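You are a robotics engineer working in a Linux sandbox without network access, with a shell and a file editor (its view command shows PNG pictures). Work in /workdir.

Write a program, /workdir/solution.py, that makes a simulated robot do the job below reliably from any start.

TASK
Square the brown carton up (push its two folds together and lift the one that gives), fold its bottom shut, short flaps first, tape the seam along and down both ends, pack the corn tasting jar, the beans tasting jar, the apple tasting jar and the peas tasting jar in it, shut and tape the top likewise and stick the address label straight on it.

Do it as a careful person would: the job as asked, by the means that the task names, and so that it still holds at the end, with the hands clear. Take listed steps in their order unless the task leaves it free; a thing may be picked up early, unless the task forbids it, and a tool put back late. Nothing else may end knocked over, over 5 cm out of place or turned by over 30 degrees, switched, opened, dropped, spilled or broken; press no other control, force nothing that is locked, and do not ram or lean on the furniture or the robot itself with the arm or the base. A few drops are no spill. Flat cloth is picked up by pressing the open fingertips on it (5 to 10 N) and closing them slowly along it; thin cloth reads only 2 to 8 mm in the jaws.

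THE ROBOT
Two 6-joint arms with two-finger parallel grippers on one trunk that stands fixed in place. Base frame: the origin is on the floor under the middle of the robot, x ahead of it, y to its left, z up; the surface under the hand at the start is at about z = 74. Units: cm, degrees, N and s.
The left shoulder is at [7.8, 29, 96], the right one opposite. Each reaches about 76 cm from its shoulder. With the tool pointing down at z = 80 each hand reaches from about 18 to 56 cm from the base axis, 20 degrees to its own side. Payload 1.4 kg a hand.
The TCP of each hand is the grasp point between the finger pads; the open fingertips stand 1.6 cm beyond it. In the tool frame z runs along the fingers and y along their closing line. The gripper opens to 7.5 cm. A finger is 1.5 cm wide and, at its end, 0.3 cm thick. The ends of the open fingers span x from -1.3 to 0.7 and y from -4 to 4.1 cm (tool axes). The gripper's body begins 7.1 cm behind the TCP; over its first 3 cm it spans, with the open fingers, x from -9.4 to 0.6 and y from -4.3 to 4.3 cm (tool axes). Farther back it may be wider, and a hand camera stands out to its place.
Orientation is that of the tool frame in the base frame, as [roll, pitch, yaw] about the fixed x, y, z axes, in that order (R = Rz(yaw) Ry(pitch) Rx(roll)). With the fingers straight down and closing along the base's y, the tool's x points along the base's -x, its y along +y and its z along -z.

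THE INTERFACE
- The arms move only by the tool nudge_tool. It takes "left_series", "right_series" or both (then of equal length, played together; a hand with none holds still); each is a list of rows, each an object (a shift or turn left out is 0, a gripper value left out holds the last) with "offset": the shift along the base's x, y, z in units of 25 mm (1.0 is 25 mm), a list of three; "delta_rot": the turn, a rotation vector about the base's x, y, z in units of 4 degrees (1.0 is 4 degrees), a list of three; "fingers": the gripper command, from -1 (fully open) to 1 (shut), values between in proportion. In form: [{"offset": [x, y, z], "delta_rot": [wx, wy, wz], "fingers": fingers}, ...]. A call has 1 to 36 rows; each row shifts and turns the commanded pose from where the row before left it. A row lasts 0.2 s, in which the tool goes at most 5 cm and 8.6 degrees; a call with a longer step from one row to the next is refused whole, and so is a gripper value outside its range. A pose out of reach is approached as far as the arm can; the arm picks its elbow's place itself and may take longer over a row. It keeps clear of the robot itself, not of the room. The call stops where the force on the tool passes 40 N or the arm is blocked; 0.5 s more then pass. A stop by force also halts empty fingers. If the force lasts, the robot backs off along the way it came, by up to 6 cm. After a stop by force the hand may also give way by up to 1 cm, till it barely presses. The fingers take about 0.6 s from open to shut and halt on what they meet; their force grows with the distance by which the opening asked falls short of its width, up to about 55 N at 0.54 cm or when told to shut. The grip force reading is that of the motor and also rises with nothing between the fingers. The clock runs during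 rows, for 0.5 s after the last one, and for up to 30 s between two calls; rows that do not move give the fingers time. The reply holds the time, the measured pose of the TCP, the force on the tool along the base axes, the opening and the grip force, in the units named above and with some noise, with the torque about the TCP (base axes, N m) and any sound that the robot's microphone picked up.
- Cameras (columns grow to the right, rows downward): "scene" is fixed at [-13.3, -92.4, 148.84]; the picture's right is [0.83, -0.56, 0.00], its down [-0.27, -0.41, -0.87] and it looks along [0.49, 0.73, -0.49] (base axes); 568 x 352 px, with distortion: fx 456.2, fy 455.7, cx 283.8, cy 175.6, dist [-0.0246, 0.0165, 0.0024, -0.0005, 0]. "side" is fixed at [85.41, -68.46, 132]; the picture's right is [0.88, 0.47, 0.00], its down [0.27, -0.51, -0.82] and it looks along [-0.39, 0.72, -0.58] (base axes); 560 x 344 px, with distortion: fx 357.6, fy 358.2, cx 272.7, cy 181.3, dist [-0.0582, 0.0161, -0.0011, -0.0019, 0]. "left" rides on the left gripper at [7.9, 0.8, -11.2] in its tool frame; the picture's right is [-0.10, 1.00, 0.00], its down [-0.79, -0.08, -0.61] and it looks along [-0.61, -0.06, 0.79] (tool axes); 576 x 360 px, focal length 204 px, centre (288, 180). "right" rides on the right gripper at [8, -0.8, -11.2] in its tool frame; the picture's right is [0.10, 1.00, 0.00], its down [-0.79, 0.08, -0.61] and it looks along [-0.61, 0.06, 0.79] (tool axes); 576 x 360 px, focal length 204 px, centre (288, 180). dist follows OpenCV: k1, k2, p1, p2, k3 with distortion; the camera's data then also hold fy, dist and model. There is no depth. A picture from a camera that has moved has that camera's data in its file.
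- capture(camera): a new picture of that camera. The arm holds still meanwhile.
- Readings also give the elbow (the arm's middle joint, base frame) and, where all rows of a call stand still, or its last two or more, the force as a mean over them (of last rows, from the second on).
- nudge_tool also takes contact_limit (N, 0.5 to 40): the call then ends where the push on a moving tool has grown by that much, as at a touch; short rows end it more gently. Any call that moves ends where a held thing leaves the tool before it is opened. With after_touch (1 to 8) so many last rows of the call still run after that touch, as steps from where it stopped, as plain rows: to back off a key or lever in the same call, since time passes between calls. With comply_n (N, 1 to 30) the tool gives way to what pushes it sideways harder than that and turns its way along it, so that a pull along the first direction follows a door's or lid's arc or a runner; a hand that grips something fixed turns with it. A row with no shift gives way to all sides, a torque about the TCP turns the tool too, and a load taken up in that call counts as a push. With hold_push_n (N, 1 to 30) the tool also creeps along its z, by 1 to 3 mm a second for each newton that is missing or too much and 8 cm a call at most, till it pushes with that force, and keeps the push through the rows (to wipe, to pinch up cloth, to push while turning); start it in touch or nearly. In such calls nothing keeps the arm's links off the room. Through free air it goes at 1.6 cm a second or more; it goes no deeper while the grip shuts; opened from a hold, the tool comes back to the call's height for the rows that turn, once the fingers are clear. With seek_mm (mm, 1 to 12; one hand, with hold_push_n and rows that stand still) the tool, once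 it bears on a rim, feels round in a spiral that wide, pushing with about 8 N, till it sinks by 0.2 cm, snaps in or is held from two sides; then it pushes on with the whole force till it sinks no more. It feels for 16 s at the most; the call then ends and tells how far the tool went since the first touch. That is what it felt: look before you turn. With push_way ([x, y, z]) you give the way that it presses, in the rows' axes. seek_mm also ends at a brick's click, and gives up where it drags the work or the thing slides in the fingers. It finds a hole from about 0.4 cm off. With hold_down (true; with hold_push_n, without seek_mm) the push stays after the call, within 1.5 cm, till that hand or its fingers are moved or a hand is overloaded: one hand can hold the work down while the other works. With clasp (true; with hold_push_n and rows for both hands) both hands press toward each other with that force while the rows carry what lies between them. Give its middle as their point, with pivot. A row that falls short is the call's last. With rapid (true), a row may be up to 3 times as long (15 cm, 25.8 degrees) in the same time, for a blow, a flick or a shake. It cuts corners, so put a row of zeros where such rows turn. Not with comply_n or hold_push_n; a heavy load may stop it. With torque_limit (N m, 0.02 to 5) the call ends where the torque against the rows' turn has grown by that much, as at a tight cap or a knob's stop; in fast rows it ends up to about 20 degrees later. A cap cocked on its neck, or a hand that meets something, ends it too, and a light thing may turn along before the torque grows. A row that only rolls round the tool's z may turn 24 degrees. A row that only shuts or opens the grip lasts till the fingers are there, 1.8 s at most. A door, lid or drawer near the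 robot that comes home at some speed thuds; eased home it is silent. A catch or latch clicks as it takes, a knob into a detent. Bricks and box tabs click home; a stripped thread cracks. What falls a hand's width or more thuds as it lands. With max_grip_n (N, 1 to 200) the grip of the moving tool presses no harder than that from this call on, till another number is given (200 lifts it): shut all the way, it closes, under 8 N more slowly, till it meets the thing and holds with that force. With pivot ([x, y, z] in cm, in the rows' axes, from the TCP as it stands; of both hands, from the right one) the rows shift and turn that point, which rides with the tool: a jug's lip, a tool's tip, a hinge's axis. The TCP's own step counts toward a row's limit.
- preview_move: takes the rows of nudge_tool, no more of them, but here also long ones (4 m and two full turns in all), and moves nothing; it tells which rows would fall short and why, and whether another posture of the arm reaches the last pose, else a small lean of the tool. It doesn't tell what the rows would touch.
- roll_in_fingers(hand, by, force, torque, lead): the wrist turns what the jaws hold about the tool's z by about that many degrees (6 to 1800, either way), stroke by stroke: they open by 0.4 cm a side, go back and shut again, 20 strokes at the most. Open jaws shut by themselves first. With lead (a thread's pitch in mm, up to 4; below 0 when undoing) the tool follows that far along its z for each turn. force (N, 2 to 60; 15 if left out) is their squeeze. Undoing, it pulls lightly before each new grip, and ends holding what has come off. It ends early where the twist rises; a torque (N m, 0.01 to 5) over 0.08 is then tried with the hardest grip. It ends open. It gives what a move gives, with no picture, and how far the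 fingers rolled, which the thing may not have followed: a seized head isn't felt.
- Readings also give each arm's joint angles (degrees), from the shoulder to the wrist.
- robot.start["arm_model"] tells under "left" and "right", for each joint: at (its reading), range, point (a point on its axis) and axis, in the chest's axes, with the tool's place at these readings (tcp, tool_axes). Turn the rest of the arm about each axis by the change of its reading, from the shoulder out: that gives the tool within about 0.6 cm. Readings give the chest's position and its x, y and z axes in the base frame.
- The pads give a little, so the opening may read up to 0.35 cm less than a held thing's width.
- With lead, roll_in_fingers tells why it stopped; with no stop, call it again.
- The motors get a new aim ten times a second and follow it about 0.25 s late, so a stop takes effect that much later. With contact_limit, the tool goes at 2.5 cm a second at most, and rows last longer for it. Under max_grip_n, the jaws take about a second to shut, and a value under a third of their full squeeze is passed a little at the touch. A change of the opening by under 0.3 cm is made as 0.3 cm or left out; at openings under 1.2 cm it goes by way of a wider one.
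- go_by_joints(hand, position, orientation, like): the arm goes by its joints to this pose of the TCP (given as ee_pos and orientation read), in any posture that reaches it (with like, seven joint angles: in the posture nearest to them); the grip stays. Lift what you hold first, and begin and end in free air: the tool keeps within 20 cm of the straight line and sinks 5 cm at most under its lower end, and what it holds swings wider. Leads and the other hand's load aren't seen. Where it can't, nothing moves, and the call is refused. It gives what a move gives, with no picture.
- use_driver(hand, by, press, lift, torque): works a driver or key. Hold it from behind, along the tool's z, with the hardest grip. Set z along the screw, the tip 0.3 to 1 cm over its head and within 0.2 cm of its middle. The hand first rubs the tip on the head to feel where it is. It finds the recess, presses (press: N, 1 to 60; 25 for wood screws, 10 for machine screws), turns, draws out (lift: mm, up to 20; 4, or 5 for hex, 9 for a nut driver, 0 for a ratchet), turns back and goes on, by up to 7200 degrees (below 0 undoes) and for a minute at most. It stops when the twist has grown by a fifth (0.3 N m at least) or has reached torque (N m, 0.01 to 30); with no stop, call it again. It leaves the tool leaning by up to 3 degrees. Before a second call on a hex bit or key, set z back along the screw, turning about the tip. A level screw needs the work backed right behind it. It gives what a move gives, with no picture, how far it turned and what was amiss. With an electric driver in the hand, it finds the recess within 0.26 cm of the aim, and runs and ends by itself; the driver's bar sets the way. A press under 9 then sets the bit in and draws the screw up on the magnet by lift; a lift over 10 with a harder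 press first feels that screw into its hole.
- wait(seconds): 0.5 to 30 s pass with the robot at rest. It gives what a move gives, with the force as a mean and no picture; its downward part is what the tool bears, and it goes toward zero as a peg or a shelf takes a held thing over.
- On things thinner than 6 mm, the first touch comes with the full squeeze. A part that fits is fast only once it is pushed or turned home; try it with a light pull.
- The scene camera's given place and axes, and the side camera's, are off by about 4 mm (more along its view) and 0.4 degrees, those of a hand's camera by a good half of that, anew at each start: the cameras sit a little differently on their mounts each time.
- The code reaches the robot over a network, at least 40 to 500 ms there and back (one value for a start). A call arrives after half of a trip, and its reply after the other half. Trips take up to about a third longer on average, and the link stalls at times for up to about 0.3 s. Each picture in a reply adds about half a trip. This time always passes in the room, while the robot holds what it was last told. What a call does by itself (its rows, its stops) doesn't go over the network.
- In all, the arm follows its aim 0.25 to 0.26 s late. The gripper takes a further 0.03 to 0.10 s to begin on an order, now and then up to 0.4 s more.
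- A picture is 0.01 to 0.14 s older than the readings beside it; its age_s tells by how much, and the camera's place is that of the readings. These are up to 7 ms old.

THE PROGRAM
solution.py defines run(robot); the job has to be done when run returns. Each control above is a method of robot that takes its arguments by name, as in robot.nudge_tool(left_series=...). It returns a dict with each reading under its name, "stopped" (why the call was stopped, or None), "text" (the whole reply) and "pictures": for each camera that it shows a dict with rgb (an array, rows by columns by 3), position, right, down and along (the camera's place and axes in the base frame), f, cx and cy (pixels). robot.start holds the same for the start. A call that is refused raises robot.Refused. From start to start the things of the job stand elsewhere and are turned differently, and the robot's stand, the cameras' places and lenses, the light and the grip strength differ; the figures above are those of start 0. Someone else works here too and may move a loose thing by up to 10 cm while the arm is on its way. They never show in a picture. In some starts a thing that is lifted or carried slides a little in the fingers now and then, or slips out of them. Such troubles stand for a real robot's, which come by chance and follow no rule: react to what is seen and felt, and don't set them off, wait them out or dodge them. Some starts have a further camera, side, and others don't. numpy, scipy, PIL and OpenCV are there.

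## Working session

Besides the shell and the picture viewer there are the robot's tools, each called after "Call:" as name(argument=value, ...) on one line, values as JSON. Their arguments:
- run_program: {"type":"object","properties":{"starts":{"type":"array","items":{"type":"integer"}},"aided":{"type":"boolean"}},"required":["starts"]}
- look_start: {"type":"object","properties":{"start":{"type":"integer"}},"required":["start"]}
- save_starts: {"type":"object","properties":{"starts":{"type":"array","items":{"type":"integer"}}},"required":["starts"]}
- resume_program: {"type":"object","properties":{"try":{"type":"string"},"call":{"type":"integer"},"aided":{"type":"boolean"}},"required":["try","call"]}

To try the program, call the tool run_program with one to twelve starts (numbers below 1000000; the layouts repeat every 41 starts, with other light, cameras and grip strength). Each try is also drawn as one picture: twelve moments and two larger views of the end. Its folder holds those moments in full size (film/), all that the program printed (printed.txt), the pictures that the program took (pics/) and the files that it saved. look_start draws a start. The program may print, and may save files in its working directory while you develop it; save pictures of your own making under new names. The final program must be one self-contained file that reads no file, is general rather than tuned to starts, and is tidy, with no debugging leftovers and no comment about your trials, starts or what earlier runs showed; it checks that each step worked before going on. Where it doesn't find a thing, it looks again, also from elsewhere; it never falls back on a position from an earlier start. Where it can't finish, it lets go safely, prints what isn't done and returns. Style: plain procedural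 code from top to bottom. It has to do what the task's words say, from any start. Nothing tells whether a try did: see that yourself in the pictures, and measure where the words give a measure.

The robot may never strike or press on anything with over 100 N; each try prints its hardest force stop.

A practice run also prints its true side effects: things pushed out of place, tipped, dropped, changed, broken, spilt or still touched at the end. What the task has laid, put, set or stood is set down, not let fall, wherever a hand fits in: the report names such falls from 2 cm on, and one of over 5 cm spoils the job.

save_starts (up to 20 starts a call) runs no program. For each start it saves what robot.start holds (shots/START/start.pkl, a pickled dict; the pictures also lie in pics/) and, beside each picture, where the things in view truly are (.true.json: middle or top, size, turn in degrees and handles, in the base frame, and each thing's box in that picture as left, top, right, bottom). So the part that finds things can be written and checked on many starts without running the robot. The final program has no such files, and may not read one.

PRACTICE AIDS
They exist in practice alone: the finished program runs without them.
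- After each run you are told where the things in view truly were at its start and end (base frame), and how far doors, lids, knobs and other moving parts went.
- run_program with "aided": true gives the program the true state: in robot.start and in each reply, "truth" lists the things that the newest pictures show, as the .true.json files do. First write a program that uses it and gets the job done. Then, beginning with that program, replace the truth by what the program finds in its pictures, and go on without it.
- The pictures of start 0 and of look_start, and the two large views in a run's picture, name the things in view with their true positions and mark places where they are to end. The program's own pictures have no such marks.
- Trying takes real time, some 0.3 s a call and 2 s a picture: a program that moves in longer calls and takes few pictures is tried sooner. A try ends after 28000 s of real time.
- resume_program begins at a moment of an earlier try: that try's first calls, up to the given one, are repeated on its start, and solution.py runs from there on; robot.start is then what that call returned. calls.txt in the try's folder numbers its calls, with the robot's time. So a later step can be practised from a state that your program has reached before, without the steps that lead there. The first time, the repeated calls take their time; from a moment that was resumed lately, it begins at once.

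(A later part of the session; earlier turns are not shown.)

```bash
cd /workdir && ls -la . src tmp | head -120 && cat src/p1_arm.py
```

```text
.:
total 124
drwxr-xr-x  9 agent agent 4096 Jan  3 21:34 .
drwxr-xr-x 22 root  root  4096 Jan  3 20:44 ..
drwxr-xr-x  2 agent agent 4096 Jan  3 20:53 __pycache__
-rw-r--r--  1 agent agent  851 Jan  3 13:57 crop.py
-rw-r--r--  1 agent agent 2263 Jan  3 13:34 dry.py
-rw-r--r--  1 agent agent 1976 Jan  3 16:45 flip.py
-rw-r--r--  1 agent agent 4870 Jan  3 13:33 geo.py
-rw-r--r--  1 agent agent  350 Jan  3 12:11 jac.py
-rw-r--r--  1 agent agent 1157 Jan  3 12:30 k1.py
-rw-r--r--  1 agent agent 1048 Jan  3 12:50 k2.py
-rw-r--r--  1 agent agent 3124 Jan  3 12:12 kin.py
-rw-r--r--  1 agent agent  428 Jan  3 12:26 lg.py
-rw-r--r--  1 agent agent 7193 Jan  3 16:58 lib.py
-rw-r--r--  1 agent agent  674 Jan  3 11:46 mont.py
-rw-r--r--  1 agent agent 1730 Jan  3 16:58 pack.py
drwxr-xr-x  2 agent agent 4096 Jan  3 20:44 pics
drwxr-xr-x 68 agent agent 4096 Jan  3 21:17 runs
-rw-r--r--  1 agent agent 7856 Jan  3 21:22 see.py
drwxr-xr-x 42 agent agent 4096 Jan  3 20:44 shots
-rw-r--r--  1 agent agent 2545 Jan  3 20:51 shut.py
-rw-r--r--  1 agent agent 1720 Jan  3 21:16 solution.py
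drwxr-xr-x  2 agent agent 4096 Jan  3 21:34 src
drwxr-xr-x  3 agent agent 4096 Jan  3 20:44 start0
-rw-r--r--  1 agent agent 3075 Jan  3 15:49 tape.py
drwxr-xr-x  2 agent agent 4096 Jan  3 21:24 tmp
-rw-r--r--  1 agent agent  808 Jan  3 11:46 tr.py
-rw-r--r--  1 agent agent  261 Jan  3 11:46 up.py
-rw-r--r--  1 agent agent 1283 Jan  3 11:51 vis.py

src:
total 28
drwxr-xr-x 2 agent agent  4096 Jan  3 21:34 .
drwxr-xr-x 9 agent agent  4096 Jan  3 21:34 ..
-rw-r--r-- 1 agent agent 18491 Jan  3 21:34 p1_arm.py

tmp:
total 9532
drwxr-xr-x 2 agent agent    4096 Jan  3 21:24 .
drwxr-xr-x 9 agent agent    4096 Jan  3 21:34 ..
-rw-r--r-- 1 agent agent  668281 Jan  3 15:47 a.png
-rw-r--r-- 1 agent agent  369646 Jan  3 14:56 b.png
-rw-r--r-- 1 agent agent    1127 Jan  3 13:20 b.py
-rw-r--r-- 1 agent agent 1005711 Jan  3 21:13 c.png
-rw-r--r-- 1 agent agent     674 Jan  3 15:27 c.py
-rw-r--r-- 1 agent agent     948 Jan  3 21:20 c1.py
-rw-r--r-- 1 agent agent     689 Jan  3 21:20 c2.py
-rw-r--r-- 1 agent agent    1901 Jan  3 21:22 c3.py
-rw-r--r-- 1 agent agent    1843 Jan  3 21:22 c4.py
-rw-r--r-- 1 agent agent    1252 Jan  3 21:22 c5.py
-rw-r--r-- 1 agent agent    3770 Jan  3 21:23 c6.py
-rw-r--r-- 1 agent agent    1100 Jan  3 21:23 c7.py
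-rw-r--r-- 1 agent agent 1875154 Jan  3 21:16 cal.pkl
-rw-r--r-- 1 agent agent   59499 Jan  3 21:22 cal_066_start13.pkl
-rw-r--r-- 1 agent agent   59499 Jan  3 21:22 cal_066_start3.pkl
-rw-r--r-- 1 agent agent   59499 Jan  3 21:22 cal_066_start9.pkl
-rw-r--r-- 1 agent agent     836 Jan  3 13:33 f.py
-rw-r--r-- 1 agent agent    1006 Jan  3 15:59 fl.py
-rw-r--r-- 1 agent agent    1064 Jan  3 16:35 fl2.py
-rw-r--r-- 1 agent agent     768 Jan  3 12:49 g.py
-rw-r--r-- 1 agent agent    1167 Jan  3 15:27 l2.py
-rw-r--r-- 1 agent agent     699 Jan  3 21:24 l3.py
-rw-r--r-- 1 agent agent    1142 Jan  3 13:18 lay.py
-rw-r--r-- 1 agent agent   22545 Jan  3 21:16 log.pkl
-rw-r--r-- 1 agent agent 1533145 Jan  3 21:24 m.png
-rw-r--r-- 1 agent agent 1185358 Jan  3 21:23 m_13.pkl
-rw-r--r-- 1 agent agent 1469743 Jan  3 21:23 m_3.pkl
-rw-r--r-- 1 agent agent 1311583 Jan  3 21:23 m_9.pkl
-rw-r--r-- 1 agent agent     949 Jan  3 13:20 p.py
-rw-r--r-- 1 agent agent     891 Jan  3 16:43 pk.py
-rw-r--r-- 1 agent agent     812 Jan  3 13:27 q.py
-rw-r--r-- 1 agent agent     865 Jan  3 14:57 r.py
-rw-r--r-- 1 agent agent    1651 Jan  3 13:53 s033.py
-rw-r--r-- 1 agent agent    3064 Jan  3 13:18 t26.pkl
-rw-r--r-- 1 agent agent    1371 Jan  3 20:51 tp.py
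-rw-r--r-- 1 agent agent    3121 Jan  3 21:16 truth.pkl
-rw-r--r-- 1 agent agent    6059 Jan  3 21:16 truthlog.pkl
"""Makes up the carton, packs the four jars in it, tapes it shut and labels it.

Lengths are in cm, angles in degrees, forces in N and torques in N m.
"""
from collections import namedtuple
from itertools import combinations, product

import cv2
import numpy as np
from scipy.ndimage import gaussian_filter1d, maximum_filter1d
from scipy.sparse.csgraph import dijkstra
from scipy.spatial.transform import Rotation

DEG = np.pi / 180
X, Y, Z = np.eye(3)
TABLE = 74.0
WIDE = 7.5
HANDS = ('left', 'right')
SIDE = {'left': -1, 'right': 1}
OTHER = {'left': 'right', 'right': 'left'}
SHOULDER = {'left': np.array([6, 30, 96.0]), 'right': np.array([6, -30, 96.0])}
UPPER_ARM, FOREARM, WRIST, HAND, HAND_OFFSET = 26.405, 25.22, 7.40, 16.63, 4.41
LOW = np.array([-148, -88, 2, -88, 2, -118.0])
HIGH = np.array([173, 118, 175, 88, 178, 118.0])
SERVO_GIVE = 1 / np.array([5, 5, 5, 0.33, 0.35, 0.21])      # degrees per N m that the readings show
LINK_GIVE = np.array([0.04, 0.04, 0.04, 0.45, 0.5, 0.5])    # degrees per N m that they do not show
PARK = np.array([-5, 5, 105, 55, 90, 0.0])

# A waypoint: the true pose of the TCP, the force and torque that it exerts, and the jaws' opening.
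Way = namedtuple('Way', 'p R push gap')

RNG = np.random.default_rng(0)
LINK = {}       # the robot and its newest readings
SENT = {}       # per hand, the pose that the robot was last told
AIM = {}        # per hand, the waypoint that this stands for
HELD = {}       # per hand, the weight and the shape of what it carries
FAULT = {'left': np.zeros(17), 'right': np.zeros(17), 'scene': np.zeros(6), 'side': np.zeros(6)}
PLACE = {}      # where the things are
SOLID = {}      # the boxes that they fill


# ---------------------------------------------------------------- geometry

def dot(a, b):
    return (a * b).sum(-1)


def norm(a):
    return np.sqrt(dot(a, a))


def unit(a):
    return a / (norm(a)[..., None] + 1e-9)


def spin(axis, angle):
    a = np.asarray(angle)[..., None, None] * DEG
    K = np.array([[0, -axis[2], axis[1]], [axis[2], 0, -axis[0]], [-axis[1], axis[0], 0]])
    return np.eye(3) + np.sin(a) * K + (1 - np.cos(a)) * (K @ K)


def heading(yaw):
    return np.array([np.cos(yaw * DEG), np.sin(yaw * DEG), 0])


def bearing(v):
    return np.arctan2(v[1], v[0]) / DEG


def wrap(angle, period=360):
    return (angle + period / 2) % period - period / 2


def level(p, z):
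    return np.array([p[0], p[1], z])


def tool(yaw=0, lean=0, roll=0):
    """Fingers down, rolled about the vertical, leaned to point ahead, and headed by yaw."""
    return spin(Z, yaw) @ spin(Y, -lean) @ spin(Z, roll) * [-1, 1, -1]


def way(p, R, gap, force=(0, 0, 0), at=None):
    p = np.asarray(p, float)
    torque = np.zeros(3) if at is None else np.cross(at - p, force) / 100
    return Way(p, R, np.concatenate([force, torque]), gap)


def shifted(w, by=0, gap=None):
    """The waypoint moved, and no longer pushing."""
    return way(w.p + by, w.R, w.gap if gap is None else gap)


def stack(ways):
    return Way(*[np.array(field, float) for field in zip(*ways)])


# ---------------------------------------------------------------- kinematics

def joints_for(hand, p, R):
    """The joint angles for a pose, and by how many degrees the elbow is short of its full stretch."""
    s, x, z = SIDE[hand], R[..., 0], R[..., 2]
    d = p - HAND * z - HAND_OFFSET * x - SHOULDER[hand]
    out = unit(d * [1, 1, 0])
    across = np.cross(Z, out)
    sideways = dot(z, across)
    flat = unit(z - across * sideways[..., None])
    d = d - WRIST * flat
    r, up = dot(d, out) - 2, d[..., 2]
    span = np.hypot(r, up)
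    bend = np.arccos(np.clip((span ** 2 - UPPER_ARM ** 2 - FOREARM ** 2) / (2 * UPPER_ARM * FOREARM), -1, 1))
    lift = np.arctan2(r, up) - np.arctan2(FOREARM * np.sin(bend), UPPER_ARM + FOREARM * np.cos(bend))
    bend = bend + 13.75 * DEG
    pitch = np.arctan2(dot(flat, out), flat[..., 2]) % (2 * np.pi)
    x0 = np.cross(across, flat)
    q = [s * np.arctan2(out[..., 1], out[..., 0]), lift, bend, pitch - lift - bend,
         np.pi / 2 - s * np.arcsin(np.clip(sideways, -1, 1)), s * np.arctan2(dot(x, np.cross(z, x0)), dot(x, x0))]
    return np.stack(q, -1) / DEG, (UPPER_ARM + FOREARM - 0.25 - span) * 8


def frames(hand, q):
    """The TCP, the tool's axes, and each joint's axis and a point on it."""
    s = SIDE[hand]
    A = spin(Z, s * q[..., 0])
    across = A[..., 1]
    shoulder = SHOULDER[hand] + 2 * A[..., 0]
    elbow = shoulder + UPPER_ARM * (A @ spin(Y, q[..., 1]))[..., 2]
    cuff = elbow + FOREARM * (A @ spin(Y, q[..., 1] + q[..., 2] - 13.75))[..., 2]
    B = A @ spin(Y, q[..., 1] + q[..., 2] + q[..., 3])
    wrist = cuff + WRIST * B[..., 2]
    R = B @ spin(X, s * (q[..., 4] - 90)) @ spin(Z, s * q[..., 5])
    axes = np.stack([s * A[..., 2], across, across, across, s * B[..., 0], s * R[..., 2]], -2)
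    points = np.stack([shoulder - 2 * A[..., 0], shoulder, elbow, cuff, wrist, wrist], -2)
    return wrist + HAND * R[..., 2] + HAND_OFFSET * R[..., 0], R, axes, points


def joint_torques(hand, q, push):
    """The joint torques that go into the push and into carrying what the hand holds."""
    p, R, axes, points = frames(hand, q)
    force, torque = push[..., :3], push[..., 3:]
    if hand in HELD:
        weight = HELD[hand]['weight'] * Z
        force, torque = force + weight, torque + np.cross(R @ HELD[hand]['middle'], weight) / 100
    return dot(axes, np.cross(p[..., None, :] - points, force[..., None, :]) / 100 + torque[..., None, :])


def misreading(hand, q, fault):
    """True minus read joint angles: the encoders' offsets and the sag under the arm's own weight."""
    _, R, axes, points = frames(hand, q)
    middles = (points[..., 1:5, :] + points[..., 2:6, :]) / 2
    middles = np.concatenate([middles, (points[..., 5, :] + 7 * R[..., 2])[..., None, :]], -2)
    borne = np.triu(np.ones((6, 6)))[:, 1:] * [11.8, 9.8, 4.4, 3.4, 5.9]
    torque = dot(axes, np.cross(borne @ middles - borne.sum(1)[:, None] * points, -Z)) / 100
    give = np.array([0, 0.04, 0.02, 0.5, 1.3, 0]) + fault[..., 15:17] @ np.eye(6)[3:5]
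    return fault[..., :6] + give * torque


def commanded(hand, w):
    """For waypoints: the joint angles to ask for, the true ones, and the degrees left to the arm's limits."""
    q, stretch = joints_for(hand, w.p - FAULT[hand][12:15], w.R)
    asked = q - misreading(hand, q, FAULT[hand]) + (SERVO_GIVE + LINK_GIVE) * joint_torques(hand, q, w.push)
    spare = np.minimum(np.minimum(asked, q) - LOW, HIGH - np.maximum(asked, q)).min(-1)
    return asked, q, np.minimum(spare, stretch)


def reading(hand, name):
    return np.array(LINK['now'][hand + '_' + name], float)


def read_pose(hand):
    return reading(hand, 'ee_pos'), Rotation.from_euler('xyz', reading(hand, 'orientation'), degrees=True).as_matrix()


def true_joints(hand):
    q = joints_for(hand, *read_pose(hand))[0]
    strain = (joints_for(hand, *SENT[hand])[0] - q) / SERVO_GIVE
    return q + misreading(hand, q, FAULT[hand]) - LINK_GIVE * strain


def way_at(hand, q, gap):
    p, R = frames(hand, q)[:2]
    return way(p + FAULT[hand][12:15], R, gap)


def here(hand):
    """Where the hand truly is."""
    return way_at(hand, true_joints(hand), AIM[hand].gap if hand in AIM else WIDE)


def take_as_aim(hand):
    SENT[hand] = read_pose(hand)
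    AIM[hand] = here(hand)


# ---------------------------------------------------------------- clearance

FINGER_BALLS = [(-0.3, 0.2, 0.9, 0.7), (-0.6, 0.3, -0.5, 1.0), (-0.2, 0.6, -2.2, 0.8), (-3.4, 0.6, -2.2, 1.1),
                (-0.3, 1.0, -4.2, 1.1), (-2.8, 1.0, -4.2, 1.2), (-5.4, 1.0, -4.2, 1.2), (-0.6, 1.3, -6.2, 1.3),
                (-4.4, 1.3, -6.2, 1.3), (-7.6, 1.3, -6.2, 1.3)]
# Balls that fill the hand, fingertips first: centre in the tool's axes, radius, and the finger they ride on.
HAND_BALLS = np.array([(x, s * y, z, r, s) for x, y, z, r in FINGER_BALLS for s in (1, -1)]
                      + [(x, y, -8.6, 1.6, 0) for x in (-0.9, -4.4, -7.9) for y in (-3, 0, 3)]
                      + [(-4.4, 0, -12.5, 3.3, 0), (-4.4, 0, -16.6, 3.8, 0), (2, 0, -11.2, 0.9, 0),
                         (5, 0, -11.2, 1.1, 0), (7.9, 0, -11.2, 2.0, 0)])


def box(middle, half, axes=np.eye(3)):
    return np.asarray(middle, float), np.asarray(half, float), axes


BODY = [box([4, 0, 82], [11, 43, 5]), box([-4, 0, 115], [3.5, 3.5, 30])]


def solids(*without):
    return [b for name, boxes in SOLID.items() if name not in without for b in boxes]


def distance(points, boxes):
    least = np.full(points.shape[:-1], 99.0)
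    for middle, half, axes in boxes:
        e = np.abs((points - middle) @ axes) - half
        least = np.minimum(least, norm(np.maximum(e, 0)) + np.minimum(e.max(-1), 0))
    return least


def arm_balls(hand, q, gap):
    """Centres and radii of balls that fill the hand, its load and the forearm, and their room to the robot."""
    p, R, axes, points = frames(hand, q)
    balls = np.concatenate([HAND_BALLS, HELD[hand]['balls']]) if hand in HELD else HAND_BALLS
    local = balls[:, :3] + np.asarray(gap)[..., None, None] / 2 * balls[:, 4:] * Y
    tip = p[..., None, :] + local @ np.swapaxes(R, -1, -2)
    shoulder, elbow, cuff, wrist = (points[..., k:k + 1, :] for k in (1, 2, 3, 4))
    upper = shoulder + (elbow - shoulder) * np.linspace(-0.2, 0.6, 5)[:, None]
    own = (norm(tip[..., None, :] - upper[..., None, :, :]).min(-1) - balls[:, 3] - 4).min(-1)
    forearm = cuff + (elbow - cuff) * np.linspace(0, 1, 5)[:, None]
    centres = np.concatenate([tip, wrist - 6 * SIDE[hand] * axes[..., 4:5, :], forearm], -2)
    radii = np.r_[balls[:, 3], [3.8] * 6]
    own = np.minimum(own, (distance(centres, BODY) - radii).min(-1))
    return centres + FAULT[hand][12:15], radii, own


def between(a, b):
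    """The room between two sets of balls."""
    (ca, ra), (cb, rb) = a[:2], b[:2]
    square = dot(ca, ca)[..., :, None] + dot(cb, cb)[..., None, :] - 2 * ca @ np.swapaxes(cb, -1, -2)
    return (np.sqrt(np.maximum(square, 0)) - ra[:, None] - rb).min((-1, -2))


def room(hand, plans, boxes, near=(), other=None, tips=4):
    """For each plan (a list of waypoints), the least room that it leaves; five degrees of joint range count as 1.

    The fingertips may touch the boxes in near, which holds a list of them for each waypoint or one for all;
    other holds the other hand's waypoints.
    """
    w = stack([stack(plan) for plan in plans])
    _, q, spare = commanded(hand, w)
    centres, radii, own = arm_balls(hand, q, w.gap)
    least = np.minimum(np.minimum(spare / 5, own), (distance(centres, boxes) - radii).min(-1))
    for k, touched in enumerate(near):
        part = slice(None) if len(near) == 1 else k
        gaps = distance(centres[:, part, tips:], touched) - radii[tips:]
        least[:, part] = np.minimum(least[:, part], gaps.min(-1) + 0.8)
    if other is not None:
        o = stack(other)
        theirs = arm_balls(OTHER[hand], commanded(OTHER[hand], o)[1], o.gap)
        least = np.minimum(least, between((centres, radii), theirs) - 0.8)
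    return least.min(1)


def choose(hand, plan, options, boxes, cost=None, enough=1.5, **around):
    """The option whose plan leaves enough room at the least cost, and the room that it leaves."""
    options = list(options)
    rooms = np.concatenate([room(hand, [plan(*o) for o in options[k:k + 200]], boxes, **around)
                            for k in range(0, len(options), 200)])
    costs = np.array([cost(*o) for o in options]) if cost else 0
    best = np.argmax(np.minimum(rooms, enough) + 0.05 * rooms - costs)
    return options[best], rooms[best]


# ---------------------------------------------------------------- motion

def need(condition, trouble):
    if not condition:
        raise RuntimeError(trouble)


def blend(a, b, count):
    turn = Rotation.from_matrix(b.R @ a.R.T).as_rotvec()
    return [Way(a.p + t * (b.p - a.p), Rotation.from_rotvec(t * turn).as_matrix() @ a.R,
                a.push + t * (b.push - a.push), b.gap) for t in np.arange(1, count + 1) / count]


def strides(p, R):
    turns = Rotation.from_matrix(R[1:] @ np.swapaxes(R[:-1], 1, 2)).as_rotvec(degrees=True)
    return np.diff(p, axis=0), turns


def send(tracks, **limits):
    """Plays one waypoint a row for each hand; True if the robot stopped before the end."""
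    poses, finer = {}, 1
    for hand, track in tracks.items():
        asked, _, spare = commanded(hand, stack(track))
        need(spare.min() > -1.5, 'a place is out of the %s hand\'s reach' % hand)
        p, R = frames(hand, asked)[:2]
        poses[hand] = np.concatenate([[SENT[hand][0]], p]), np.concatenate([[SENT[hand][1]], R])
        shifts, turns = strides(*poses[hand])
        finer = max(finer, int(max(norm(shifts).max() / 4.9, norm(turns).max() / 8.5)) + 1)
    count = max(1, 36 // finer)
    for first in range(0, len(track), count):
        series = {}
        for hand, (p, R) in poses.items():
            p, R, part = p[first:first + count + 1], R[first:first + count + 1], tracks[hand][first:first + count]
            series[hand + '_series'] = [
                {'offset': (shift / 2.5 / finer).tolist(), 'delta_rot': (turn / 4 / finer).tolist(),
                 'fingers': float(1 - 2 * w.gap / WIDE)}
                for shift, turn, w in zip(*strides(p, R), part) for _ in range(finer)]
            SENT[hand], AIM[hand] = (p[-1], R[-1]), part[-1]
        reply = LINK['now'] = LINK['robot'].nudge_tool(**series, **limits)
        for hand in tracks:
            notes = [line for line in reply['text'].split('\n') if line.startswith(hand + ':') or hand + ' hand' in line]
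            if reply['stopped'] or any('short by' in line or 'out of reach' in line for line in notes):
                take_as_aim(hand)
        if reply['stopped']:
            return True
    return False


def move(ways, step=3.0, turn=7.5, **limits):
    """Moves the hands straight through their waypoints, which they reach at the same moments."""
    tracks = {hand: [AIM[hand]] for hand in ways}
    for targets in zip(*ways.values()):
        count = 1
        for hand, target in zip(ways, targets):
            shift, angle = strides(*frames(hand, commanded(hand, stack([tracks[hand][-1], target]))[0])[:2])
            count = max(count, int(np.ceil(max(norm(shift[0]) / step, norm(angle[0]) / turn))))
        for hand, target in zip(ways, targets):
            tracks[hand] += blend(tracks[hand][-1], target, count)
    stopped = send({hand: track[1:] for hand, track in tracks.items()}, **limits)
    need(not stopped or 'contact_limit' in limits, 'a move was cut short: %s' % LINK['now']['stopped'])
    return stopped


def go(hand, *ways, **pace):
    return move({hand: ways}, **pace)


def set_jaws(hand, gap, rows=3, **limits):
    """Opens or shuts the jaws and returns their opening."""
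    send({hand: [AIM[hand]._replace(gap=gap)] * rows}, **limits)
    return float(reading(hand, 'grip_width'))


def route(hand, goal, boxes):
    """Joint angles to pass on a free way to the goal, found on a random roadmap; None if there is none."""
    ends = commanded(hand, stack([AIM[hand], goal]))[1]
    theirs = arm_balls(OTHER[hand], true_joints(OTHER[hand]), AIM[OTHER[hand]].gap)
    end_points = frames(hand, ends)[0]
    lever = np.array([0.7, 0.7, 0.6, 0.4, 0.35, 0.25])

    def free(q):
        centres, radii, own = arm_balls(hand, q, goal.gap)
        around = np.minimum((distance(centres, boxes) - radii).min(-1), between((centres, radii), theirs) - 1)
        return np.minimum(around, own)

    def spare(q):
        wanted = (end_room + 0.15 * norm(frames(hand, q)[0][:, None] - end_points)).min(1)
        return free(q) - np.minimum(wanted, 2) + 0.3

    end_room = free(ends)
    for count, spread in ((0, 0), (80, 12), (160, 22), (240, 35)):
        t = np.clip(RNG.uniform(-0.4, 1.4, (count, 1)), 0, 1)
        scatter = RNG.normal(0, spread, (count, 6)) * RNG.uniform(0.2, 1.2, (count, 1))
        extra = np.clip(ends[0] + t * (ends[1] - ends[0]) + scatter, LOW + [6, 6, 28, 6, 6, 6], HIGH - 6)
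        nodes = np.concatenate([ends, extra[spare(extra) > 0][:70]]) if count else ends
        length = norm((nodes[:, None] - nodes) * lever) + 3
        checked = np.zeros(length.shape, bool)
        for _ in range(250):
            total, before = dijkstra(length, indices=1, return_predecessors=True)
            if not np.isfinite(total[0]):
                break
            path = [0]
            while path[-1] != 1:
                path.append(before[path[-1]])
            for a, b in zip(path, path[1:]):
                if not checked[a, b] and spare(np.linspace(nodes[a], nodes[b], int(length[a, b] / 1.5))).min() < 0:
                    length[a, b] = length[b, a] = 0
                    break
                checked[a, b] = checked[b, a] = True
            else:
                return nodes[path]
    return None


def travel(hand, goal, without=(), step=4.2, turn=7.5):
    """Takes the hand through free air to the goal, round everything that is known."""
    need(commanded(hand, goal)[2] > -1, 'a place is out of the %s hand\'s reach' % hand)
    path = route(hand, goal, solids(*without))
    need(path is not None, 'the %s hand finds no free way' % hand)
    track = []
    for a, b in zip(path, path[1:]):
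        shifts, turns = strides(*frames(hand, np.linspace(a, b, 21))[:2])
        rows = np.r_[0, np.cumsum(np.maximum(norm(shifts) / step, norm(turns) / turn) + 1e-6)]
        times = np.interp(np.linspace(0, rows[-1], int(rows[-1]) + 2)[1:], rows, np.linspace(0, 1, 21))
        track += [way_at(hand, a + t * (b - a), goal.gap) for t in times]
    stopped = send({hand: track})
    need(not stopped, 'a move was cut short: %s' % LINK['now']['stopped'])
    if hand not in HELD and norm(read_pose(hand)[0] - SENT[hand][0]) > 0.7:
        take_as_aim(hand)
    if norm(AIM[hand].p - goal.p) > 0.3:
        go(hand, goal)


def park(hand):
    travel(hand, way_at(hand, PARK, AIM[hand].gap if hand in HELD else WIDE))


def hold(hand, weight, middle, centres, radius):
    """Notes what the hand has taken: its weight and balls that fill it, given where they are now."""
    w = AIM[hand]
    local = (np.asarray(centres) - w.p) @ w.R
    HELD[hand] = {'weight': weight, 'middle': (middle - w.p) @ w.R,
                  'balls': np.c_[local, np.broadcast_to(radius, len(local)), np.zeros(len(local))]}


def heard(sound):
    return any(sound in line for line in LINK['now']['text'].split('\n') if line.startswith('heard'))
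```

```bash
cd /workdir && cat see.py && cat tmp/c6.py
```

```text
import numpy as np,cv2
from scipy.ndimage import maximum_filter1d,gaussian_filter1d
from geo import *
RNG=np.random.default_rng(0)
def project(v,X):
    d=(np.asarray(X,float)-v['at'])@v['axes']; z=np.maximum(d[...,2],0.3); x,y=d[...,0]/z,d[...,1]/z
    if v['dist'].any():
        k1,k2,p1,p2,k3=v['dist']; r2=np.minimum(x*x+y*y,1.5); s=1+r2*(k1+r2*(k2+r2*k3))
        x,y=x*s+2*p1*x*y+p2*(r2+2*x*x),y*s+p1*(r2+2*y*y)+2*p2*x*y
    return np.stack([x,y],-1)*v['f']+v['c']
def rays(v,u):
    u=np.asarray(u,float); n=cv2.undistortPoints(((u-v['c'])/v['f']).reshape(-1,1,2),np.eye(3),v['dist']).reshape(u.shape)
    return np.concatenate([n,np.ones_like(n[...,:1])],-1)@v['axes'].T
def on_level(v,u,z):
    d=rays(v,u); return v['at']+d*((z-v['at'][2])/d[...,2:])
def hand_hulls(w):
    F=[[(x,s*(w/2+y),z) for x,y,z in [(0.8,-0.2,1.8),(0.8,0.5,1.8),(-1.5,-0.2,1.8),(-1.5,0.6,1.8),(0.8,-0.2,-7.1),(0.8,3.1,-7.1),(-9.4,-0.2,-6.5),(-9.4,3.1,-7.1)]] for s in (1,-1)]
    e=max(w/2+3,4.4)
    return [np.array(f) for f in F]+[np.array([(x,y,z) for x in (0.8,-9.4) for y,z in ((e,-7),(-e,-7),(4.5,-10),(-4.5,-10),(3,-12),(-3,-12))])]
def make_view(pic):
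    L=np.log(cv2.GaussianBlur(pic['rgb'].astype(np.float32),(0,0),0.6)+12)
    return dict(rgb=pic['rgb'],at=np.array(pic['position'],float),axes=np.c_[pic['right'],pic['down'],pic['along']],f=np.array([pic['f'],pic.get('fy',pic['f'])]),c=np.array([pic['cx'],pic['cy']]),
        dist=np.array(pic.get('dist',np.zeros(5)),float),tone=np.dstack([L[...,1],3*(L[...,0]-L[...,1]),1.5*(L[...,1]-L[...,2])]),hidden=np.full(L.shape[:2],999,np.float32))
def hide(v,P):
    z=(P-v['at'])@v['axes'][:,2]
    if z.min()>0.3:
        m=np.zeros(v['hidden'].shape,np.uint8); cv2.fillConvexPoly(m,cv2.convexHull(np.clip(project(v,P),-9000,9000).astype(np.int32)),1)
        v['hidden'][m>0]=np.minimum(v['hidden'][m>0],z.mean())
def sample(img,u,border=0):
    u=u.astype(np.float32); s=u.shape[:-1]; u=u.reshape(s[0],-1,2)
    return cv2.remap(img,u[...,0],u[...,1],cv2.INTER_LINEAR,borderValue=border).reshape(s+img.shape[2:])
def pieces(P,n):
    "a polyline cut into n pieces a side"
    P=np.asarray(P,float); n=np.broadcast_to(n,len(P)-1)
    Q=np.concatenate([np.linspace(a,b,k,endpoint=False) for a,b,k in zip(P,P[1:],n)]+[P[-1:]])
    return np.stack([Q[:-1],Q[1:]],1)
def ring(c,r,n=16):
    t=np.linspace(0,2*np.pi,n+1); return pieces(c+r*np.c_[np.cos(t),np.sin(t),0*t],1)
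def unblocked(eye,X,faces):
    if not len(faces): return np.ones(len(X),bool)
    o,a,b=faces[:,0],faces[:,1],faces[:,2]; n=np.cross(a,b); d=X-eye
    t=dot(o-eye,n)/(d@n.T+1e-9); h=eye+t[...,None]*d[:,None]-o
    s,r=dot(h,a)/dot(a,a),dot(h,b)/dot(b,b)
    behind=np.abs(dot(X[:,None]-o,n))/np.linalg.norm(n,axis=1)>0.1
    return ~((t>0)&(t<1)&behind&(s>0)&(s<1)&(r>0)&(r<1)).any(1)
def profiles(v,E,faces,dE,span):
    M=E.mean(1); U=project(v,E); u=project(v,M); t=U[:,1]-U[:,0]; l=np.linalg.norm(t,axis=1); depth=(M-v['at'])@v['axes'][:,2]
    ok=(depth>3)&(l>2)&unblocked(v['at'],M,faces)&(u>0).all(1)&(u<v['hidden'].shape[::-1]).all(1)
    k=np.flatnonzero(ok)
    if not len(k): return np.zeros((0,2*span+1)),np.zeros((0,len(dE))),k
    u,t,l=u[k],t[k]/l[k,None],np.minimum(l[k],14); n=np.c_[-t[:,1],t[:,0]]
    J=dot(project(v,M[k]+dE[:,k])-u,n).T
    G=u[:,None,None]+np.arange(-span-4,span+5)[None,:,None,None]*n[:,None,None]+np.linspace(-.45,.45,7)[None,None,:,None]*(l[:,None]*t)[:,None,None]
    T=sample(v['tone'],G).mean(2); free=~maximum_filter1d((sample(v['hidden'],G[:,:,3])<depth[k,None]),9,axis=1)
    g=T[:,2:]-T[:,:-2]; s=np.linalg.norm(g,axis=2); s=np.maximum(s[:,3:-3]-0.8*np.minimum(s[:,:-6],s[:,6:])-0.012,0)*free[:,4:-4]
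    top=maximum_filter1d(s,5,axis=1)
    return s*s/(top+1e-6)/(top+0.06)*np.sqrt(l/14)[:,None],J,k
def fit(views,model,x0,sigma,scales=(1,0.4,0.12),tries=3):
    "the parameters near x0 that lay the model's edges best on those in the pictures"
    x0=np.array(x0,float); sigma=np.array(sigma,float); x=x0.copy()
    for scale in scales:
        E,faces=model(x); dE=np.array([model(x+d)[0].mean(1)-E.mean(1) for d in np.diag(sigma*0.05)])
        parts=[profiles(v,E,faces,dE,int(10+50*scale)) for v in views]
        Sx=np.concatenate([p[0] for p in parts]); J=np.concatenate([p[1] for p in parts])/0.05; span=Sx.shape[1]//2
        if len(Sx)<8: return x,0,parts
        rows=np.arange(len(Sx),dtype=np.float32); lever=np.linalg.norm(J,axis=1).mean(); found=[]
        def worth(S,d):
            at=(d@J.T+span).astype(np.float32)
            return cv2.remap(S,at,np.broadcast_to(rows,at.shape).copy(),cv2.INTER_LINEAR).sum(1)-0.5*(((x-x0)/sigma+d)**2).sum(1)
        wide={w:gaussian_filter1d(maximum_filter1d(Sx,w,axis=1),0.35*w+0.2,axis=1).astype(np.float32) for w in (1,3,5,9)}
        for k in range(tries):
            mean=np.zeros(len(x)); cov=np.eye(len(x))*scale**2
            for it in range(16):
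                d=RNG.multivariate_normal(mean,cov,1500 if it<3 else 500); px=np.sqrt(np.einsum('ij,jk,ik->i',J,cov,J).mean())
                w=1 if px<1.5 or it>12 else 3 if px<4 or k==2 else 5 if px<9 or k==1 else 9
                best=d[np.argsort(-worth(wide[w],d))[:40]]; cov=0.75*np.cov(best.T)+0.2*cov; mean=best.mean(0)
            found.append(mean)
        found=np.array(found); d=found[np.argmax(worth(wide[1],found))]; score=worth(wide[3],d[None])[0]; x=x+d*sigma
    return x,score/len(Sx),parts
def draw(v,model,x,col=(0,255,0),im=None,z=1.5):
    im=cv2.resize(v['rgb'][:,:,::-1].copy(),None,fx=z,fy=z) if im is None else im
    E,faces=model(x); ok=unblocked(v['at'],E.mean(1),faces)&(((E-v['at'])@v['axes'][:,2]).min(1)>2)
    for a,b in (project(v,E[ok])+.5)*z-.5:
        a,b=a*.7+b*.3,a*.3+b*.7; cv2.line(im,tuple((a*16).astype(int).tolist()),tuple((b*16).astype(int).tolist()),col,1,cv2.LINE_AA,4)
    return im
def sheet(ims,cols,out='/workdir/tmp/m.png'):
    H=max(i.shape[0] for i in ims); W=max(i.shape[1] for i in ims); M=np.zeros((-(-len(ims)//cols)*H,cols*W,3),np.uint8)
    for k,i in enumerate(ims): M[k//cols*H:k//cols*H+i.shape[0],k%cols*W:k%cols*W+i.shape[1]]=i
    cv2.imwrite(out,M)
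def plan_view(v,c,A,half,s):
    "the picture laid on the plane through c with the first two columns of A as its axes, s pixels a cm"
    a,b=[(np.arange(int(2*h*s))+.5)/s-h for h in half]
    return sample(v['rgb'],project(v,c+a[None,:,None]*A[:,0]-b[:,None,None]*A[:,1]))
def carton_shape(O,A,shear,flaps):
    "edges and faces of the carton; A: long side, short side, tube's axis; flaps: the four at +z, then those at -z"
    b=6.75*dirn(shear); a=np.array([9.5,0,0]); corner=[a-b,a+b,-a+b,-a-b,a-b]; E=[]; F=[]
    for k in range(4):
        p,q=corner[k],corner[k+1]; u=(q-p)/np.linalg.norm(q-p); o=np.cross(u,Z); h=4.57 if k%2 else 4.18; n=7 if k%2 else 5
        F.append([p+0.175*o-h*Z,q-p,2*h*Z]); E+=[pieces([c+0.35*o-h*Z,c+0.35*o+h*Z],3) for c in (p,q)]
        for s,t in ((1,flaps[k]*D),(-1,flaps[4+k]*D)):
            f=np.cos(t)*s*Z-np.sin(t)*o; m=np.cos(t)*o+np.sin(t)*s*Z; p1,q1=p+0.175*o+s*h*Z+0.15*u,q+0.175*o+s*h*Z-0.15*u
            F.append([p1,q1-p1,6.85*f]); rim=np.array([p1,p1+6.85*f,q1+6.85*f,q1])
            E+=[pieces(rim+0.175*m,[3,n,3]),pieces(rim-0.175*m,[3,n,3]),pieces([p1+0.175*m,q1+0.175*m],n)]
    F=np.array(F)@A.T; F[:,0]+=O
    return np.concatenate(E)@A.T+O,F
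def block_shape(c,yaw,half):
    A=rz(yaw)*half; sq=np.array([(1,1,0),(-1,1,0),(-1,-1,0),(1,-1,0),(1,1,0)]); n=[max(2,int(half[k%2]*0.8)) for k in range(4)]
    E=[pieces(c+(sq+s*Z)@A.T,n) for s in ((1,-1) if half[2]>0.1 else (1,))]
    if half[2]>1.5: E+=[pieces(c+np.array([p-Z,p+Z])@A.T,3) for p in sq[:4]]
    F=[[c+s*A[:,k]-A[:,k-1]-A[:,k-2],2*A[:,k-1],2*A[:,k-2]] for k in range(3) for s in (1,-1)]
    return np.concatenate(E),np.array(F)
def joined(shapes): return np.concatenate([s[0] for s in shapes]),np.concatenate([s[1] for s in shapes])
import sys; sys.path.insert(0,'/workdir')
from lib import *; from see import *
import itertools,os
exec(open('tmp/c4.py').read().split('for use in')[0].split('from lib import *')[1])
def load(st):
    out,T,am=pickle.load(open('runs/066_start%d/cal.pkl'%st,'rb')); V=[]; sift=cv2.SIFT_create(900,contrastThreshold=0.015)
    for e in out[1:]:
        v=make_view(e[1]); v['hand']=h=e[0]; v['r']=e[2]
        if h!='scene':
            p,R=pose(h,e[2])
            for P in hand_hulls(7.5): hide(v,p+P@R.T)
        kp,d=sift.detectAndCompute(cv2.cvtColor(v['rgb'],cv2.COLOR_RGB2GRAY),cv2.erode((v['hidden']>900).astype(np.uint8),np.ones((9,9))))
        v['u']=np.array([k.pt for k in kp])-0.25; v['desc']=np.sqrt(d/d.sum(1,keepdims=True)); v['rays']=rays(v,v['u']); v['rays']/=np.linalg.norm(v['rays'],axis=1,keepdims=True); V.append(v)
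    M=[]
    for i,j in itertools.combinations(range(len(V)),2):
        a,b=V[i],V[j]; dist=2-2*a['desc']@b['desc'].T; k=dist.argmin(1); two=np.partition(dist,1,axis=1)[:,:2]
        ok=(two[:,0]<0.55*two[:,1])&(dist.argmin(0)[k]==np.arange(len(k)))
        M+=[(i,j,*a['u'][m],*b['u'][k[m]]) for m in np.flatnonzero(ok)]
    for v in V:
        for k in ('tone','hidden','desc','rgb'): del v[k]
    return V,np.array(M)
def solve(V,M,use,dc=0):
    Cs=[cols(v['hand'],v['r'],v['at'],v['axes']) if v['r'] else None for v in V]
    sg=np.concatenate([np.broadcast_to(Cs[0][u][1],Cs[0][u][0].shape[1]) for u in use]); n=len(sg); sg=np.r_[sg,sg,[.4]*6]
    A=np.zeros((len(V),6,2*n+6))
    for a,v,c in zip(A,V,Cs):
        if c: k=n*(v['hand']=='right'); a[:,k:k+n]=np.hstack([c[u][0] for u in use])
        else: a[:,-6:]=np.eye(6)
    if FREE: A=np.concatenate([A,np.eye(6*len(V)).reshape(len(V),6,-1)],2); sg=np.r_[sg,np.tile([.3]*3+[.15]*3,len(V))]
    I,Jx=M[:,0].astype(int),M[:,1].astype(int); ra=np.zeros((len(M),3)); rb=ra.copy()
    for k,v in enumerate(V):
        if (I==k).any(): ra[I==k]=rays(v,M[I==k,2:4]+dc)
        if (Jx==k).any(): rb[Jx==k]=rays(v,M[Jx==k,4:6]+dc)
    ra/=np.linalg.norm(ra,axis=1,keepdims=True); rb/=np.linalg.norm(rb,axis=1,keepdims=True); at=np.array([v['at'] for v in V]); th=np.zeros(len(sg))
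    for tol in (3,3,2,1.5,1,.7,.5,.35,.25,.2,.15,.15,.15,.15):
        x=A@th; a=Rot.from_rotvec(x[I,:3]*D).apply(ra); b=Rot.from_rotvec(x[Jx,:3]*D).apply(rb); t=(at+x[:,3:])[Jx]-(at+x[:,3:])[I]
        ga,gb,gt=np.cross(a,np.cross(b,t)),np.cross(b,np.cross(t,a)),np.cross(a,b); nrm=np.sqrt(dot(ga,ga)+dot(gb,gb))+1e-9
        r=dot(t,gt)/nrm/D; gt=gt/nrm[:,None]/D-r[:,None]*t/dot(t,t)[:,None]
        G=np.einsum('ni,nij->nj',np.c_[ga/nrm[:,None],-gt],A[I])+np.einsum('ni,nij->nj',np.c_[gb/nrm[:,None],gt],A[Jx])
        w=1/(1+(r/tol/1.5)**2)**2/(2*tol)**2
        H=(G.T*w)@G+np.diag(sg**-2.); th-=np.linalg.solve(H,G.T@(w*r)+th/sg**2)
    return th,r,A,n,np.linalg.inv(H)
FREE=0
if __name__=='__main__':
  for st in (3,9,13):
    f='tmp/m_%d.pkl'%st
    if not os.path.exists(f): pickle.dump(load(st),open(f,'wb'))
    V,M=pickle.load(open(f,'rb')); res=pickle.load(open('tmp/cal_066_start%d.pkl'%st,'rb'))[1:]
    print(st,len(M),'cross',((M[:,0]<18)&(M[:,1]>=18)).sum(),'scene',(M[:,1]==36).sum())
    for use,dc,FREE in ((['off','mount'],0.5,0),(['off','mount','shift'],0,0),(['off','mount','shift'],0.5,0),(['off','mount','base'],.5,0),(['off','mount','shift','grav'],.5,0),(['off','mount','shift','gain'],.5,0),(['off','mount','shift','sgn'],.5,0),(['off','mount','shift'],.5,1)):
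        th,r,A,n,_=solve(V,M,use,dc); d=np.array([a@th-e[1] for a,e in zip(A,res) if e[2]>0.3])
        print(' ',use[2:],dc,FREE,'in %d med %.3f'%((abs(r)<.15).sum(),np.median(abs(r[abs(r)<.6]))),np.median(d,0),np.median(abs(d-np.median(d,0)),0)*1.48); print('     ',th[:6],th[12:n],th[n:n+6],th[n+12:2*n])
```

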